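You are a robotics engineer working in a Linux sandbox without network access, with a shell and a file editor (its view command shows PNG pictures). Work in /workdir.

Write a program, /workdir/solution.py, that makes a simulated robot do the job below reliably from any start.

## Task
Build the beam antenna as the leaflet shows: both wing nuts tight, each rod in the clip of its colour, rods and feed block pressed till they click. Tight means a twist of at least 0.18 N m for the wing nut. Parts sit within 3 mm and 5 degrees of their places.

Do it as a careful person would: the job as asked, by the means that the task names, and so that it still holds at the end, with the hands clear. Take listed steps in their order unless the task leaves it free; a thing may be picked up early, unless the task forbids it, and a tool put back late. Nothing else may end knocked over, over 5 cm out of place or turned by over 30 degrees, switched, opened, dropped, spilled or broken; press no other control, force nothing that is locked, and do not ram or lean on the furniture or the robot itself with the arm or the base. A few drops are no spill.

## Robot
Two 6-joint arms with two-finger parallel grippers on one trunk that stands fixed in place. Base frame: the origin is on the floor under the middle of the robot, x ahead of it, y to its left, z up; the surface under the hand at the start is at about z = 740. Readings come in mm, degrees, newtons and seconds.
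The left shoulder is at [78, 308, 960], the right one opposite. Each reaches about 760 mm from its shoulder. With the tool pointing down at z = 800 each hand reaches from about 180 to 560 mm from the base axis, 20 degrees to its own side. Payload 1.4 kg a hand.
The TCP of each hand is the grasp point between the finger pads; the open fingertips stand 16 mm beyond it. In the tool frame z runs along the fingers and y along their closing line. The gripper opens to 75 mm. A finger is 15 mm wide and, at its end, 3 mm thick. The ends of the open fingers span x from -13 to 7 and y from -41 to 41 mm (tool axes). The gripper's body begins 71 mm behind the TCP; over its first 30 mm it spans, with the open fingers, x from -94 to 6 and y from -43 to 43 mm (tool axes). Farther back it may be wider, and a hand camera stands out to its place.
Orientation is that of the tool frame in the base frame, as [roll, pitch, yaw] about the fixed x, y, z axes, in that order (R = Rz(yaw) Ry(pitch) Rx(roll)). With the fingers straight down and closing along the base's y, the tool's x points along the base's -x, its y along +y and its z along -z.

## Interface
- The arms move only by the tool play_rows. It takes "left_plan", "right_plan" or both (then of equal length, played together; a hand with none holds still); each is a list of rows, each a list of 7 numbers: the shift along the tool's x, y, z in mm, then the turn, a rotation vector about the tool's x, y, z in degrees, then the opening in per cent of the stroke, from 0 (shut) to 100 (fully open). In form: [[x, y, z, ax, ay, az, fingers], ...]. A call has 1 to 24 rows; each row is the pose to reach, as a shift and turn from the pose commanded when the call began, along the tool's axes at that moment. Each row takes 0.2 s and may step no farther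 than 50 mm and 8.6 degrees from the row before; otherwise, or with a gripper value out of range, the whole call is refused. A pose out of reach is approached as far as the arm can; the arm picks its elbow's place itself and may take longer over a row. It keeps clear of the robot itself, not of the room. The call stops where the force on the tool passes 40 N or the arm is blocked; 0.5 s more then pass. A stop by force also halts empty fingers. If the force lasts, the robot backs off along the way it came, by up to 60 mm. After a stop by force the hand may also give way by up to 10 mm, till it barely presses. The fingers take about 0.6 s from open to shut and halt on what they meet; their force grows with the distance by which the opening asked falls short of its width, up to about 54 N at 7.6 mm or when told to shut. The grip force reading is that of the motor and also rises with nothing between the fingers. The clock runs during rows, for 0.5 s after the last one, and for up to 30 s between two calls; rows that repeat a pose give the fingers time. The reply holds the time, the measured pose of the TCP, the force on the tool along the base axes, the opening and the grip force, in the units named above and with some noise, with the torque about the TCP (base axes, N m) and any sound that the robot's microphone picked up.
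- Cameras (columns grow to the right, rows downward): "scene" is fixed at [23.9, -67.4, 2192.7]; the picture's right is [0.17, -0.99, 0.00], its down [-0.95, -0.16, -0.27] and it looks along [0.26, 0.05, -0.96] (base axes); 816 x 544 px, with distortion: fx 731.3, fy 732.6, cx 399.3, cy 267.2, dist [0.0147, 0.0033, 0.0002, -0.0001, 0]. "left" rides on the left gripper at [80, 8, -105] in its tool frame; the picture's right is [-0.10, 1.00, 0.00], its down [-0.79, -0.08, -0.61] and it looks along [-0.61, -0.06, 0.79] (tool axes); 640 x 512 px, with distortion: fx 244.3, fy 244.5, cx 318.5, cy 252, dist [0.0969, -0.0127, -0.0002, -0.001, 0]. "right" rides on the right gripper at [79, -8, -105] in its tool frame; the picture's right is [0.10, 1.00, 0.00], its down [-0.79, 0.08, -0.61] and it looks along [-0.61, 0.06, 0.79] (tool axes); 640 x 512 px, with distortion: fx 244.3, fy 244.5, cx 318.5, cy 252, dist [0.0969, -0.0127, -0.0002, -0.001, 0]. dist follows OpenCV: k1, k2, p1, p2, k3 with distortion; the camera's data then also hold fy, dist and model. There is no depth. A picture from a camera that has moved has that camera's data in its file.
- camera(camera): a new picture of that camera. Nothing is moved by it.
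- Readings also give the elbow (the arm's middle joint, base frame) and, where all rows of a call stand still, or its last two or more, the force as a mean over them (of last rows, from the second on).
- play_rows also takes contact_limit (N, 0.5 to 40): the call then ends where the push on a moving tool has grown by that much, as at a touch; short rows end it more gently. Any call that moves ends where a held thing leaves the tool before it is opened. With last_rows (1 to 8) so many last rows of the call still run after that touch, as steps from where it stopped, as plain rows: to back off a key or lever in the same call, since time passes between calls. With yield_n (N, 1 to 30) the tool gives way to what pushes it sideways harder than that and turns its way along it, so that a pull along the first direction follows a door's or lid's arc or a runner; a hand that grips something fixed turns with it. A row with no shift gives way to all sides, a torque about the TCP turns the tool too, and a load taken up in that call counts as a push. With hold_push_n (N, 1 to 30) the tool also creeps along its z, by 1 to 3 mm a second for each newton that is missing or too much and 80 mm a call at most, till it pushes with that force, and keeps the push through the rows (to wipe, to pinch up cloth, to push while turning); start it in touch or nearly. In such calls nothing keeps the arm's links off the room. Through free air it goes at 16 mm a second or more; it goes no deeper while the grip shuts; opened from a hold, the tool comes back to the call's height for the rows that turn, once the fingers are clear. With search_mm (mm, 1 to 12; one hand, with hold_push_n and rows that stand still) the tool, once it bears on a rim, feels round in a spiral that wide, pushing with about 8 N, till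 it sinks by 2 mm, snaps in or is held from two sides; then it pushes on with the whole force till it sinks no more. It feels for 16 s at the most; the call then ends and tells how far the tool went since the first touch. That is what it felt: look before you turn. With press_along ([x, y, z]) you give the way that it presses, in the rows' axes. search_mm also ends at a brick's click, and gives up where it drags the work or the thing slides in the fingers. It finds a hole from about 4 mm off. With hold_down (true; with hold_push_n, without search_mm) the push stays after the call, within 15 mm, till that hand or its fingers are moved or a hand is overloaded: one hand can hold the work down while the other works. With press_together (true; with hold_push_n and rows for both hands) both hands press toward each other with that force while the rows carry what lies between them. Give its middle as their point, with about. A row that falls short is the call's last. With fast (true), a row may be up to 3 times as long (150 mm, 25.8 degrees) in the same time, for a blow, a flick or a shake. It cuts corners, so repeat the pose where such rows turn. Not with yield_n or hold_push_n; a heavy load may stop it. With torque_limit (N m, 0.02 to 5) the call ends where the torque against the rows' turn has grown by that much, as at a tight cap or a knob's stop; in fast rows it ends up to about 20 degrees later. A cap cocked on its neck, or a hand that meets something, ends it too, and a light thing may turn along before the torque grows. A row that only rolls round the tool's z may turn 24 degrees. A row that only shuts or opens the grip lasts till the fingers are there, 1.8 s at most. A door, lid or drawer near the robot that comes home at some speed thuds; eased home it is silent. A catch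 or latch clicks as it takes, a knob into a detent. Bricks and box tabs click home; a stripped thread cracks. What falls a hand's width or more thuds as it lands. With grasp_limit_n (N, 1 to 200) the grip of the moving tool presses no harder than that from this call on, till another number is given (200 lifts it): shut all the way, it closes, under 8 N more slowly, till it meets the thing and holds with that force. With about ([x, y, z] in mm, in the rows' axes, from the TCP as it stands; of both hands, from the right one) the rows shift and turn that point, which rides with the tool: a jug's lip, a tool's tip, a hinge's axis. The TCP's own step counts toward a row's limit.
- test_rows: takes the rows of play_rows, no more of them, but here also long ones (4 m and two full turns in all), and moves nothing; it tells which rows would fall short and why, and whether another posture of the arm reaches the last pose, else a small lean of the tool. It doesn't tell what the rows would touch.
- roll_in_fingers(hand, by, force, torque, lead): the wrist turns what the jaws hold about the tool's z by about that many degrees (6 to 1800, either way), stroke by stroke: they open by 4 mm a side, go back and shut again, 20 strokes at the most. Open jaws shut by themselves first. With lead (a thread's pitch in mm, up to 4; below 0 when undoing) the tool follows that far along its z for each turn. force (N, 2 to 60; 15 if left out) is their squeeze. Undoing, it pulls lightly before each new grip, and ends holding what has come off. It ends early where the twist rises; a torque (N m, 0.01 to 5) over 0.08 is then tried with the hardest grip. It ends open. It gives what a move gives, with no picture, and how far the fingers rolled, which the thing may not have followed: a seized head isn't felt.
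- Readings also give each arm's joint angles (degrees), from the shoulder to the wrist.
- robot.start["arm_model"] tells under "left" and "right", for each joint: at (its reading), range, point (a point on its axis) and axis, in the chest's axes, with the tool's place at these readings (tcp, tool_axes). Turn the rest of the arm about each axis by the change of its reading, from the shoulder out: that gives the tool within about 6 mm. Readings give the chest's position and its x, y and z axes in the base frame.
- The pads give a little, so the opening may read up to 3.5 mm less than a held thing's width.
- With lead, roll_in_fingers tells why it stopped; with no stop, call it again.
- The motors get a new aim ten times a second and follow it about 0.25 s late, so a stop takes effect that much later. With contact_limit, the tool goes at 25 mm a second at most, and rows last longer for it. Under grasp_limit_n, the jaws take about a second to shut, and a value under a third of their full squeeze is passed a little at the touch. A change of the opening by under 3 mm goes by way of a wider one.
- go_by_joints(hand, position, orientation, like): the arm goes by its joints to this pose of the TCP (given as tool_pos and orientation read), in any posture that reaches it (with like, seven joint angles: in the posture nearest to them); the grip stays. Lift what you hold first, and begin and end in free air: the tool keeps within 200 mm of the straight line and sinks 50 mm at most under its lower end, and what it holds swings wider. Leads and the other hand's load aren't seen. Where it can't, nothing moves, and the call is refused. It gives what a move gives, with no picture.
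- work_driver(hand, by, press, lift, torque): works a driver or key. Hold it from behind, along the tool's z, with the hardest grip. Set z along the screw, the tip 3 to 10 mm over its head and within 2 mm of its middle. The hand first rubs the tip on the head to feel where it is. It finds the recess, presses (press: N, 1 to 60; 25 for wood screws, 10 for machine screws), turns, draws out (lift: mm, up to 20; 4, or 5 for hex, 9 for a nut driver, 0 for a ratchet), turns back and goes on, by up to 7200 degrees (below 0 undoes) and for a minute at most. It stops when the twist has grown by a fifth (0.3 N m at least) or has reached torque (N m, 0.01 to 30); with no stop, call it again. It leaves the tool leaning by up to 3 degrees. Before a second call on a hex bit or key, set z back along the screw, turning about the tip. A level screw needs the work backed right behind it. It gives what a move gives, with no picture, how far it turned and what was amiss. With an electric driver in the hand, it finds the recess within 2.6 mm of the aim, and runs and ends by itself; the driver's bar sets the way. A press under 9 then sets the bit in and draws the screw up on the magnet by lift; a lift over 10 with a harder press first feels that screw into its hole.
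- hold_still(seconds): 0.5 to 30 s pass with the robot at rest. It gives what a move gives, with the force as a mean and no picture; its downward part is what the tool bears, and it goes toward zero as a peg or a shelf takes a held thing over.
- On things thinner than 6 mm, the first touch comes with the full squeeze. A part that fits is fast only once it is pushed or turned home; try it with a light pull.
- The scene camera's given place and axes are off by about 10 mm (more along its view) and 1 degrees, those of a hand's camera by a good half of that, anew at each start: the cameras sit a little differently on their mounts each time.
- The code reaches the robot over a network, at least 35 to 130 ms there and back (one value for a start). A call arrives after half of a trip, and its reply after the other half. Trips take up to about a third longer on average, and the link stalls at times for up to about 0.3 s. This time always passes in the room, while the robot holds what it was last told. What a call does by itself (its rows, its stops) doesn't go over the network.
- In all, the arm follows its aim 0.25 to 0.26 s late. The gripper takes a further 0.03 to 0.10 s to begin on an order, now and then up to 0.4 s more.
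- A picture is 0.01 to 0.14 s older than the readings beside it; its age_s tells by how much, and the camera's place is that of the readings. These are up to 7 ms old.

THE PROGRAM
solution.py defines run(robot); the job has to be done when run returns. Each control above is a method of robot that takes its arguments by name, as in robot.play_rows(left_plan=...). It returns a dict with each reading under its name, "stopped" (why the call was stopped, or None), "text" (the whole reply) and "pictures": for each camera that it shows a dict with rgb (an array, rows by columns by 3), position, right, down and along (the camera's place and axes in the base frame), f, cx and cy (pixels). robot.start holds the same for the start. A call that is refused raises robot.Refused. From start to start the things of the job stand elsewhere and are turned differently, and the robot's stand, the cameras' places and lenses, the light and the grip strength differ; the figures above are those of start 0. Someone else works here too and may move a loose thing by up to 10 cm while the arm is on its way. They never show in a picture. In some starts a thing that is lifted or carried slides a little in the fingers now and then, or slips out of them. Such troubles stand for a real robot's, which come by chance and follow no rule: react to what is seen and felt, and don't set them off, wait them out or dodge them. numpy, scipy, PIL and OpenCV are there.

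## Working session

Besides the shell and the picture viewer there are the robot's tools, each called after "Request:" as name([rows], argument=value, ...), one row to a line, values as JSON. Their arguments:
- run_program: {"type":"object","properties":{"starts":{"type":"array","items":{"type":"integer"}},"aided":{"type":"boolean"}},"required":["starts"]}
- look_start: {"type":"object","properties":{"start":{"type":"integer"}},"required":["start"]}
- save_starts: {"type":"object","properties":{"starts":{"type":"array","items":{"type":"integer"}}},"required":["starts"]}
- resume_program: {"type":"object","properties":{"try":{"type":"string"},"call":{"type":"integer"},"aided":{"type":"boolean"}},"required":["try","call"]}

Start 0 reads:
t: 0.0
left_tool_pos: [292.3, 415.8, 984.8]
left_orientation: [179.5, -0.4, 180.0]
left_wrist_force: [-0.4, -0.6, -0.5]
left_torque: [0.01, -0.04, -0.01]
left_grip_width: 75.0
left_finger_force: 0.0
left_joint angles: [-22.4, 6.1, 0.0, 97.2, 76.9, 90.6, -22.4]
left_elbow: [104.0, 318.0, 1223.0]
right_tool_pos: [333.8, -210.7, 988.5]
right_orientation: [179.5, 0.3, 180.0]
right_wrist_force: [-0.3, -0.1, 0.3]
right_torque: [-0.02, 0.01, 0.01]
right_grip_width: 75.0
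right_finger_force: 0.0
right_joint angles: [15.5, 12.4, 0.0, 88.8, 78.3, 89.6, 15.6]
right_elbow: [134.0, -280.0, 1218.0]
chest position: [-0.1, 0.0, 959.9]
chest axes: [[1.0, -0.0004, 0.0], [0.0004, 1.0, 0.0], [0.0, 0.0, 1.0]]
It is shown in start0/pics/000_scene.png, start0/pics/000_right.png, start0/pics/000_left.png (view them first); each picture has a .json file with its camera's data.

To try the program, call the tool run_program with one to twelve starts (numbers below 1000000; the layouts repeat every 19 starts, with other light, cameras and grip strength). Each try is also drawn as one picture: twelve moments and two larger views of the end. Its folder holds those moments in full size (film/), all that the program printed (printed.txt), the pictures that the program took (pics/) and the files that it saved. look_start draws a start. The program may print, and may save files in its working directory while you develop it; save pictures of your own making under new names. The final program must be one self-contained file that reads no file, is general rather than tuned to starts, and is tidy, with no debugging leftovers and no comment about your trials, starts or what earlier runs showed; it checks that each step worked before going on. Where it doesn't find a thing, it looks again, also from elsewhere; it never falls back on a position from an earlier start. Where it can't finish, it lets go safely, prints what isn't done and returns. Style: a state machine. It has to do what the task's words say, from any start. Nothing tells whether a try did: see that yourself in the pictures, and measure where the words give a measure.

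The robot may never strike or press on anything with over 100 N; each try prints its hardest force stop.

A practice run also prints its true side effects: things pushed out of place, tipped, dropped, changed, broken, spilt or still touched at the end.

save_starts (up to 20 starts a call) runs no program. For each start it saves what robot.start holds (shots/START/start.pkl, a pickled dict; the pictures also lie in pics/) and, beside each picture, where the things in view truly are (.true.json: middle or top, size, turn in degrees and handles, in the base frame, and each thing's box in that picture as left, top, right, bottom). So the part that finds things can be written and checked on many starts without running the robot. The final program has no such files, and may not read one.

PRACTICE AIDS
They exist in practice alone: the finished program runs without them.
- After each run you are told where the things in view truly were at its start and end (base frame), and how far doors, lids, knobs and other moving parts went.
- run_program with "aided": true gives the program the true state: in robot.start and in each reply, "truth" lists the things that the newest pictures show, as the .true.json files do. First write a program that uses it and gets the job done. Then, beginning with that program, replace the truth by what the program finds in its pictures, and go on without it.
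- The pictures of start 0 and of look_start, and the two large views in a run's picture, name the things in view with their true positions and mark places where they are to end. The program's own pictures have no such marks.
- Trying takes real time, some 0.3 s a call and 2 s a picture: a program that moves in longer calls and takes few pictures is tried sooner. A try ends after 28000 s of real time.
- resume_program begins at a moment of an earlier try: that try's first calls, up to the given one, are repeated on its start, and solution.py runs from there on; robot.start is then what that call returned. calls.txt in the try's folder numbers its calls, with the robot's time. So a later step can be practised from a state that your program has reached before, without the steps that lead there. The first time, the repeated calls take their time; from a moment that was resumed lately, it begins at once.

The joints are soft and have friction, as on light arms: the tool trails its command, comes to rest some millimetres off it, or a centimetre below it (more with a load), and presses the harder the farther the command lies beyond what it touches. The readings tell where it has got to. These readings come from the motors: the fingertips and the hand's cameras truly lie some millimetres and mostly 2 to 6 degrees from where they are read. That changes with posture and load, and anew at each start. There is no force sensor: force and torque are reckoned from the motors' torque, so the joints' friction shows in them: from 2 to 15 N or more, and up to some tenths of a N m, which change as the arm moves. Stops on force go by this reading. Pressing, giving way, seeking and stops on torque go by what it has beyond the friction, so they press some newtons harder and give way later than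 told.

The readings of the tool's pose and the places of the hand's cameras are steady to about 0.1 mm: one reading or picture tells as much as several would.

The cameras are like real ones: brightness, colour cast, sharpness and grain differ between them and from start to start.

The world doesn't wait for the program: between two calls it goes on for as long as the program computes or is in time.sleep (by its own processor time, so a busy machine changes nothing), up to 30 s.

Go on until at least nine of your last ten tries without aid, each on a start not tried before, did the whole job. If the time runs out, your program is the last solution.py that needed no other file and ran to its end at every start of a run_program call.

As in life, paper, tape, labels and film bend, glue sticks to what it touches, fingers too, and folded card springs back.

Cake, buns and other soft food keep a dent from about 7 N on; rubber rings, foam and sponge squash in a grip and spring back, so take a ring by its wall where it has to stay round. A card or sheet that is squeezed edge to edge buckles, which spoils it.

```bash
cd /workdir; ls -laR . | head -50; cat start0/pics/*.json; nproc; free -g; python3 -V; pip list 2>/dev/null
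```

```text
.:
total 16
drwxr-xr-x  4 agent agent 4096 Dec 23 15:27 .
drwxr-xr-x 22 root  root  4096 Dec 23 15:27 ..
drwxr-xr-x  2 agent agent 4096 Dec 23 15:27 pics
drwxr-xr-x  3 agent agent 4096 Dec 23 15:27 start0

./pics:
total 8
drwxr-xr-x 2 agent agent 4096 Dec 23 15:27 .
drwxr-xr-x 4 agent agent 4096 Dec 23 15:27 ..

./start0:
total 12
drwxr-xr-x 3 agent agent 4096 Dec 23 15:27 .
drwxr-xr-x 4 agent agent 4096 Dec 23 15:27 ..
drwxr-xr-x 2 agent agent 4096 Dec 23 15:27 pics

./start0/pics:
total 1556
drwxr-xr-x 2 agent agent   4096 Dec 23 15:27 .
drwxr-xr-x 3 agent agent   4096 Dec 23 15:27 ..
-rw-r--r-- 1 agent agent    276 Jan  1  1970 000_left.json
-rw-r--r-- 1 agent agent 473879 Jan  1  1970 000_left.png
-rw-r--r-- 1 agent agent    275 Jan  1  1970 000_right.json
-rw-r--r-- 1 agent agent 499253 Jan  1  1970 000_right.png
-rw-r--r-- 1 agent agent    271 Jan  1  1970 000_scene.json
-rw-r--r-- 1 agent agent 595397 Jan  1  1970 000_scene.png
{"position": [213.9, 422.8, 1089.9], "right": [0.0979, 0.9952, 0.0084], "down": [0.7914, -0.0829, 0.6056], "along": [0.6033, -0.0526, -0.7958], "f": 244.3, "cx": 318.5, "cy": 252.0, "fy": 244.5, "dist": [0.0969, -0.0127, -0.0002, -0.001, 0], "model": "radial", "age_s": 0.084}{"position": [254.3, -218.5, 1092.8], "right": [-0.0967, 0.9953, 0.0088], "down": [0.7842, 0.0707, 0.6164], "along": [0.613, 0.0665, -0.7873], "f": 244.3, "cx": 318.5, "cy": 252.0, "fy": 244.5, "dist": [0.0969, -0.0127, -0.0002, -0.001, 0], "model": "radial", "age_s": 0.082}{"position": [23.9, -67.4, 2192.7], "right": [0.1712, -0.9852, 0.0], "down": [-0.949, -0.1649, -0.2686], "along": [0.2646, 0.046, -0.9633], "f": 731.3, "cx": 399.3, "cy": 267.2, "fy": 732.6, "dist": [0.0147, 0.0033, 0.0002, -0.0001, 0], "model": "radial", "age_s": 0.067}2
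               total        used        free      shared  buff/cache   available
Mem:               3           0           3           0           0           3
Swap:              0           0           0
Python 3.13.15
```

View /workdir/start0/pics/000_scene.png

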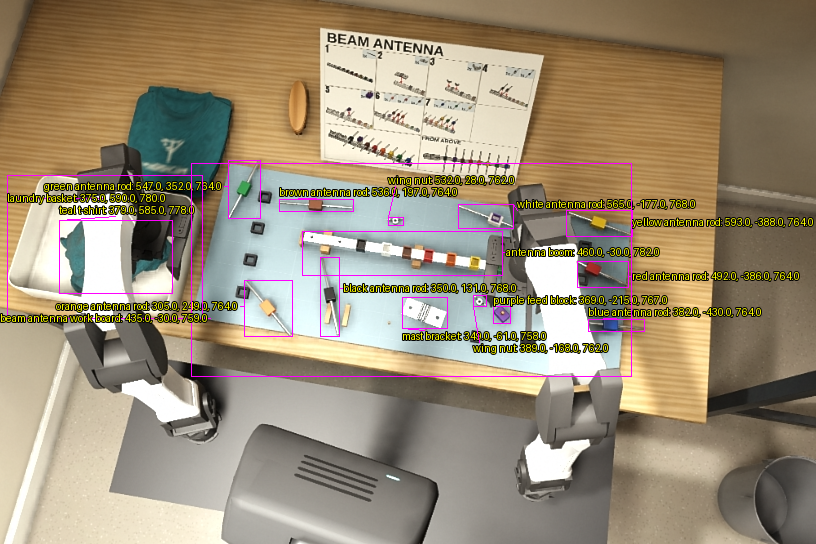

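View /workdir/start0/pics/000_right.png

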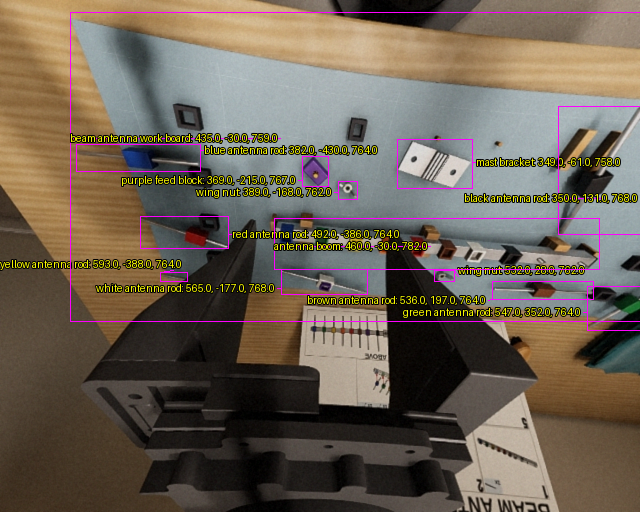

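View /workdir/start0/pics/000_left.png

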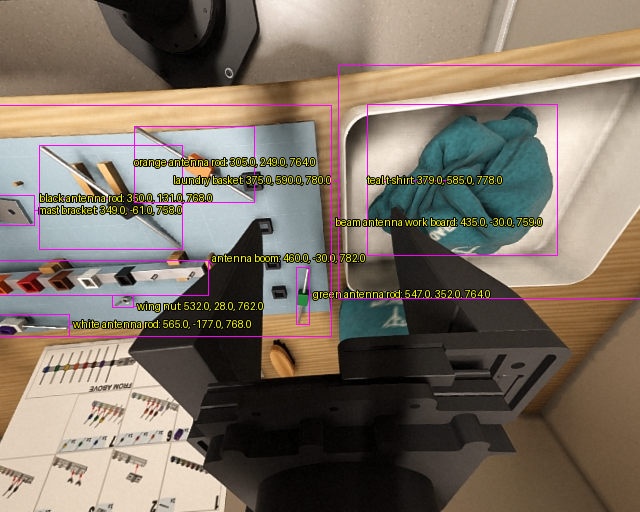

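Request:
save_starts(starts=[0,1,2,3,4,5,6,7,8,9,10,11,12,13,14,15,16,17,18])

```text
shots/0: start.pkl, pics/000_scene.true.json, pics/000_right.true.json, pics/000_left.true.json
shots/1: start.pkl, pics/000_scene.true.json, pics/000_right.true.json, pics/000_left.true.json
shots/2: start.pkl, pics/000_scene.true.json, pics/000_right.true.json, pics/000_left.true.json
shots/3: start.pkl, pics/000_scene.true.json, pics/000_right.true.json, pics/000_left.true.json
shots/4: start.pkl, pics/000_scene.true.json, pics/000_right.true.json, pics/000_left.true.json
shots/5: start.pkl, pics/000_scene.true.json, pics/000_right.true.json, pics/000_left.true.json
shots/6: start.pkl, pics/000_scene.true.json, pics/000_right.true.json, pics/000_left.true.json
shots/7: start.pkl, pics/000_scene.true.json, pics/000_right.true.json, pics/000_left.true.json
shots/8: start.pkl, pics/000_scene.true.json, pics/000_right.true.json, pics/000_left.true.json
shots/9: start.pkl, pics/000_scene.true.json, pics/000_right.true.json, pics/000_left.true.json
shots/10: start.pkl, pics/000_scene.true.json, pics/000_right.true.json, pics/000_left.true.json
shots/11: start.pkl, pics/000_scene.true.json, pics/000_right.true.json, pics/000_left.true.json
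shots/12: start.pkl, pics/000_scene.true.json, pics/000_right.true.json, pics/000_left.true.json
shots/13: start.pkl, pics/000_scene.true.json, pics/000_right.true.json, pics/000_left.true.json
shots/14: start.pkl, pics/000_scene.true.json, pics/000_right.true.json, pics/000_left.true.json
shots/15: start.pkl, pics/000_scene.true.json, pics/000_right.true.json, pics/000_left.true.json
shots/16: start.pkl, pics/000_scene.true.json, pics/000_right.true.json, pics/000_left.true.json
shots/17: start.pkl, pics/000_scene.true.json, pics/000_right.true.json, pics/000_left.true.json
shots/18: start.pkl, pics/000_scene.true.json, pics/000_right.true.json, pics/000_left.true.json
```

```bash
cd /workdir; python3 -c "
import numpy, scipy, cv2, PIL
print(numpy.__version__, scipy.__version__, cv2.__version__, PIL.__version__)
"; python3 -c "import matplotlib" ; python3 -c "import sklearn"; python3 -c "import torch"; which gcc g++ cc
```

```text
2.3.5 1.16.1 4.12.0 12.3.0Traceback (most recent call last):
  File "<string>", line 1, in <module>
    import matplotlib
ModuleNotFoundError: No module named 'matplotlib'
Traceback (most recent call last):
  File "<string>", line 1, in <module>
    import sklearn
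ModuleNotFoundError: No module named 'sklearn'
Traceback (most recent call last):
  File "<string>", line 1, in <module>
    import torch
ModuleNotFoundError: No module named 'torch'
which: no gcc in (/usr/local/sbin:/usr/local/bin:/usr/sbin:/usr/bin:/sbin:/bin)
which: no g++ in (/usr/local/sbin:/usr/local/bin:/usr/sbin:/usr/bin:/sbin:/bin)
which: no cc in (/usr/local/sbin:/usr/local/bin:/usr/sbin:/usr/bin:/sbin:/bin)
```

```bash
cd /workdir; ls -R shots/0; python3 -m json.tool shots/0/pics/000_scene.true.json | tr -d ' \n' | sed 's/},/},\n/g'; echo; python3 -c "
import pickle
d=pickle.load(open('shots/0/start.pkl','rb'))
for k,v in d.items():
    if k=='pictures':
        for c,p in v.items(): print(c,{a:(b.shape if hasattr(b,'shape') else b) for a,b in p.items()})
    else: print(k,':',v)
"
```

```text
shots/0:
pics
start.pkl

shots/0/pics:
000_left.json
000_left.png
000_left.true.json
000_right.json
000_right.png
000_right.true.json
000_scene.json
000_scene.png
000_scene.true.json
{"time_s":0.0,"things":[{"name":"mastbracket","centre":[349.0,-61.0,758.0],"size":[84.0,36.0,12.0],"yaw":78.0,"tilt":0,"foot_top_z":[752.0,764.0],"box":[402,297,447,328]},
{"name":"blackantennarod","centre":[350.0,131.0,768.0],"size":[20.0,176.0,24.0],"yaw":112.0,"tilt":12,"foot_top_z":[738.0,797.0],"box":[320,257,339,336]},
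{"name":"whiteantennarod","centre":[565.0,-177.0,768.0],"size":[20.0,164.0,32.0],"yaw":167.0,"tilt":0,"foot_top_z":[752.0,784.0],"box":[458,204,513,228]},
{"name":"brownantennarod","centre":[536.0,197.0,764.0],"size":[20.0,154.0,24.0],"yaw":5.0,"tilt":0,"foot_top_z":[752.0,776.0],"box":[279,199,353,211]},
{"name":"redantennarod","centre":[492.0,-386.0,764.0],"size":[20.0,150.0,24.0],"yaw":-18.0,"tilt":0,"foot_top_z":[752.0,776.0],"box":[577,261,628,287]},
{"name":"orangeantennarod","centre":[305.0,249.0,764.0],"size":[20.0,146.0,24.0],"yaw":140.0,"tilt":0,"foot_top_z":[752.0,776.0],"box":[244,280,292,336]},
{"name":"yellowantennarod","centre":[593.0,-388.0,764.0],"size":[20.0,142.0,24.0],"yaw":168.0,"tilt":0,"foot_top_z":[752.0,776.0],"box":[566,210,632,236]},
{"name":"greenantennarod","centre":[547.0,352.0,764.0],"size":[20.0,138.0,24.0],"yaw":-104.0,"tilt":0,"foot_top_z":[752.0,776.0],"box":[228,160,260,218]},
{"name":"blueantennarod","centre":[382.0,-430.0,764.0],"size":[20.0,134.0,24.0],"yaw":-177.0,"tilt":0,"foot_top_z":[752.0,776.0],"box":[588,319,644,331]},
{"name":"purplefeedblock","centre":[369.0,-215.0,767.0],"size":[20.0,30.0,31.0],"yaw":140.0,"tilt":0,"foot_top_z":[752.0,783.0],"box":[493,306,510,323]},
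{"name":"wingnut","centre":[532.0,28.0,762.0],"size":[32.0,12.0,20.0],"yaw":104.0,"tilt":0,"foot_top_z":[752.0,772.0],"box":[388,217,403,225]},
{"name":"wingnut","centre":[389.0,-168.0,762.0],"size":[32.0,12.0,20.0],"yaw":59.0,"tilt":0,"foot_top_z":[752.0,772.0],"box":[473,295,486,306]},
{"name":"tealt-shirt","centre":[379.0,585.0,778.0],"corners":[[392.0,469.0,757.0],[478.0,526.0,756.0],[388.0,707.0,746.0],[279.0,642.0,746.0]],"top_z":869.0,"own_corners":[[388.0,707.0,746.0],[369.0,559.0,745.0],[436.0,579.0,745.0],[403.0,623.0,750.0]],"lies_open":0.18,"neck":[405.0,628.0,770.0],"box":[59,220,172,293]},
{"name":"laundrybasket","centre":[375.0,590.0,780.0],"size":[320.0,240.0,80.0],"yaw":-90.0,"tilt":0,"foot_top_z":[740.0,820.0],"box":[7,175,202,318]},
{"name":"antennaboom","centre":[460.0,-30.0,782.0],"size":[470.0,21.0,31.0],"yaw":-90.0,"tilt":0,"foot_top_z":[766.0,797.0],"box":[302,231,502,275]},
{"name":"beamantennaworkboard","centre":[435.0,-30.0,759.0],"size":[860.0,340.0,38.0],"yaw":-90.0,"tilt":0,"foot_top_z":[740.0,778.0],"box":[191,163,631,376]}]}
stopped : None
text : t: 0.0
left_tool_pos: [292.3, 415.8, 984.8]
left_orientation: [179.5, -0.4, 180.0]
left_wrist_force: [-0.4, -0.6, -0.5]
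left_torque: [0.01, -0.04, -0.01]
left_grip_width: 75.0
left_finger_force: 0.0
left_joint angles: [-22.4, 6.1, 0.0, 97.2, 76.9, 90.6, -22.4]
left_elbow: [104.0, 318.0, 1223.0]
right_tool_pos: [333.8, -210.7, 988.5]
right_orientation: [179.5, 0.3, 180.0]
right_wrist_force: [-0.3, -0.1, 0.3]
right_torque: [-0.02, 0.01, 0.01]
right_grip_width: 75.0
right_finger_force: 0.0
right_joint angles: [15.5, 12.4, 0.0, 88.8, 78.3, 89.6, 15.6]
right_elbow: [134.0, -280.0, 1218.0]
chest position: [-0.1, 0.0, 959.9]
chest axes: [[1.0, -0.0004, 0.0], [0.0004, 1.0, 0.0], [0.0, 0.0, 1.0]]
t : 0.0
left_tool_pos : [292.3, 415.8, 984.8]
left_orientation : [179.5, -0.4, 180.0]
left_wrist_force : [-0.4, -0.6, -0.5]
left_torque : [0.01, -0.04, -0.01]
left_grip_width : 75.0
left_finger_force : 0.0
left_joint angles : [-22.4, 6.1, 0.0, 97.2, 76.9, 90.6, -22.4]
left_elbow : [104.0, 318.0, 1223.0]
right_tool_pos : [333.8, -210.7, 988.5]
right_orientation : [179.5, 0.3, 180.0]
right_wrist_force : [-0.3, -0.1, 0.3]
right_torque : [-0.02, 0.01, 0.01]
right_grip_width : 75.0
right_finger_force : 0.0
right_joint angles : [15.5, 12.4, 0.0, 88.8, 78.3, 89.6, 15.6]
right_elbow : [134.0, -280.0, 1218.0]
chest position : [-0.1, 0.0, 959.9]
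chest axes : [[1.0, -0.0004, 0.0], [0.0004, 1.0, 0.0], [0.0, 0.0, 1.0]]
scene {'position': (3,), 'right': (3,), 'down': (3,), 'along': (3,), 'f': 731.3, 'cx': 399.3, 'cy': 267.2, 'fy': 732.6, 'dist': (5,), 'model': 'radial', 'age_s': 0.067, 'rgb': (544, 816, 3)}
right {'position': (3,), 'right': (3,), 'down': (3,), 'along': (3,), 'f': 244.3, 'cx': 318.5, 'cy': 252.0, 'fy': 244.5, 'dist': (5,), 'model': 'radial', 'age_s': 0.082, 'rgb': (512, 640, 3)}
left {'position': (3,), 'right': (3,), 'down': (3,), 'along': (3,), 'f': 244.3, 'cx': 318.5, 'cy': 252.0, 'fy': 244.5, 'dist': (5,), 'model': 'radial', 'age_s': 0.084, 'rgb': (512, 640, 3)}
arm_model : {'left': {'at': [-22.44, 6.06, 0.0, 97.2, 76.88, 90.6, -22.42], 'range': [[-148.0, 173.0], [-88.0, 118.0], [0.0, 0.0], [2.0, 175.0], [-88.0, 88.0], [2.0, 178.0], [-118.0, 118.0]], 'point': [[60.0, 300.0, -40.9], [78.5, 307.6, 0.0], [78.5, 307.6, 0.0], [104.3, 318.3, 262.5], [337.4, 414.5, 264.7], [373.7, 429.5, 190.6], [337.0, 414.8, 155.4]], 'axis': [[0.0, 0.0, -1.0], [-0.3816, 0.9243, 0.0], [0.0, 0.0, 0.0], [-0.3816, 0.9243, 0.0], [-0.3816, 0.9243, 0.0], [0.9243, 0.3816, -0.0025], [0.0063, -0.0086, 0.9999]], 'slides': [False, False, False, False, False, False, False], 'tcp': [292.2, 415.9, 24.7], 'tool_axes': [[-1.0, -0.0002, 0.0063], [-0.0002, 1.0, 0.0086], [-0.0063, 0.0086, -0.9999]]}, 'right': {'at': [15.54, 12.38, 0.0, 88.85, 78.33, 89.62, 15.55], 'range': [[-148.0, 173.0], [-88.0, 118.0], [0.0, 0.0], [2.0, 175.0], [-88.0, 88.0], [2.0, 178.0], [-118.0, 118.0]], 'point': [[60.0, -300.0, -40.9], [79.3, -294.6, 0.0], [79.3, -294.6, 0.0], [133.8, -279.5, 257.9], [376.6, -212.0, 269.0], [415.2, -201.2, 195.3], [377.3, -211.5, 159.7]], 'axis': [[0.0, 0.0, 1.0], [-0.2679, 0.9635, 0.0], [0.0, 0.0, 0.0], [-0.2679, 0.9635, 0.0], [-0.2679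, 0.9635, 0.0], [-0.9634, -0.2679, -0.0077], [0.0056, 0.0085, -0.9999]], 'slides': [False, False, False, False, False, False, False], 'tcp': [334.1, -210.4, 28.5], 'tool_axes': [[-1.0, 0.0002, -0.0056], [0.0002, 1.0, 0.0085], [0.0056, 0.0085, -0.9999]]}}
```

```bash
cd /workdir; mkdir -p v; python3 -c "
import cv2
im=cv2.imread('shots/0/pics/000_scene.png')
cv2.imwrite('v/a.png',cv2.resize(im[20:185,310:555],None,fx=6,fy=6,interpolation=cv2.INTER_CUBIC))
cv2.imwrite('v/b.png',cv2.resize(im[150:385,190:650],None,fx=3.5,fy=3.5,interpolation=cv2.INTER_CUBIC))
"
```

```text
(no output)
```

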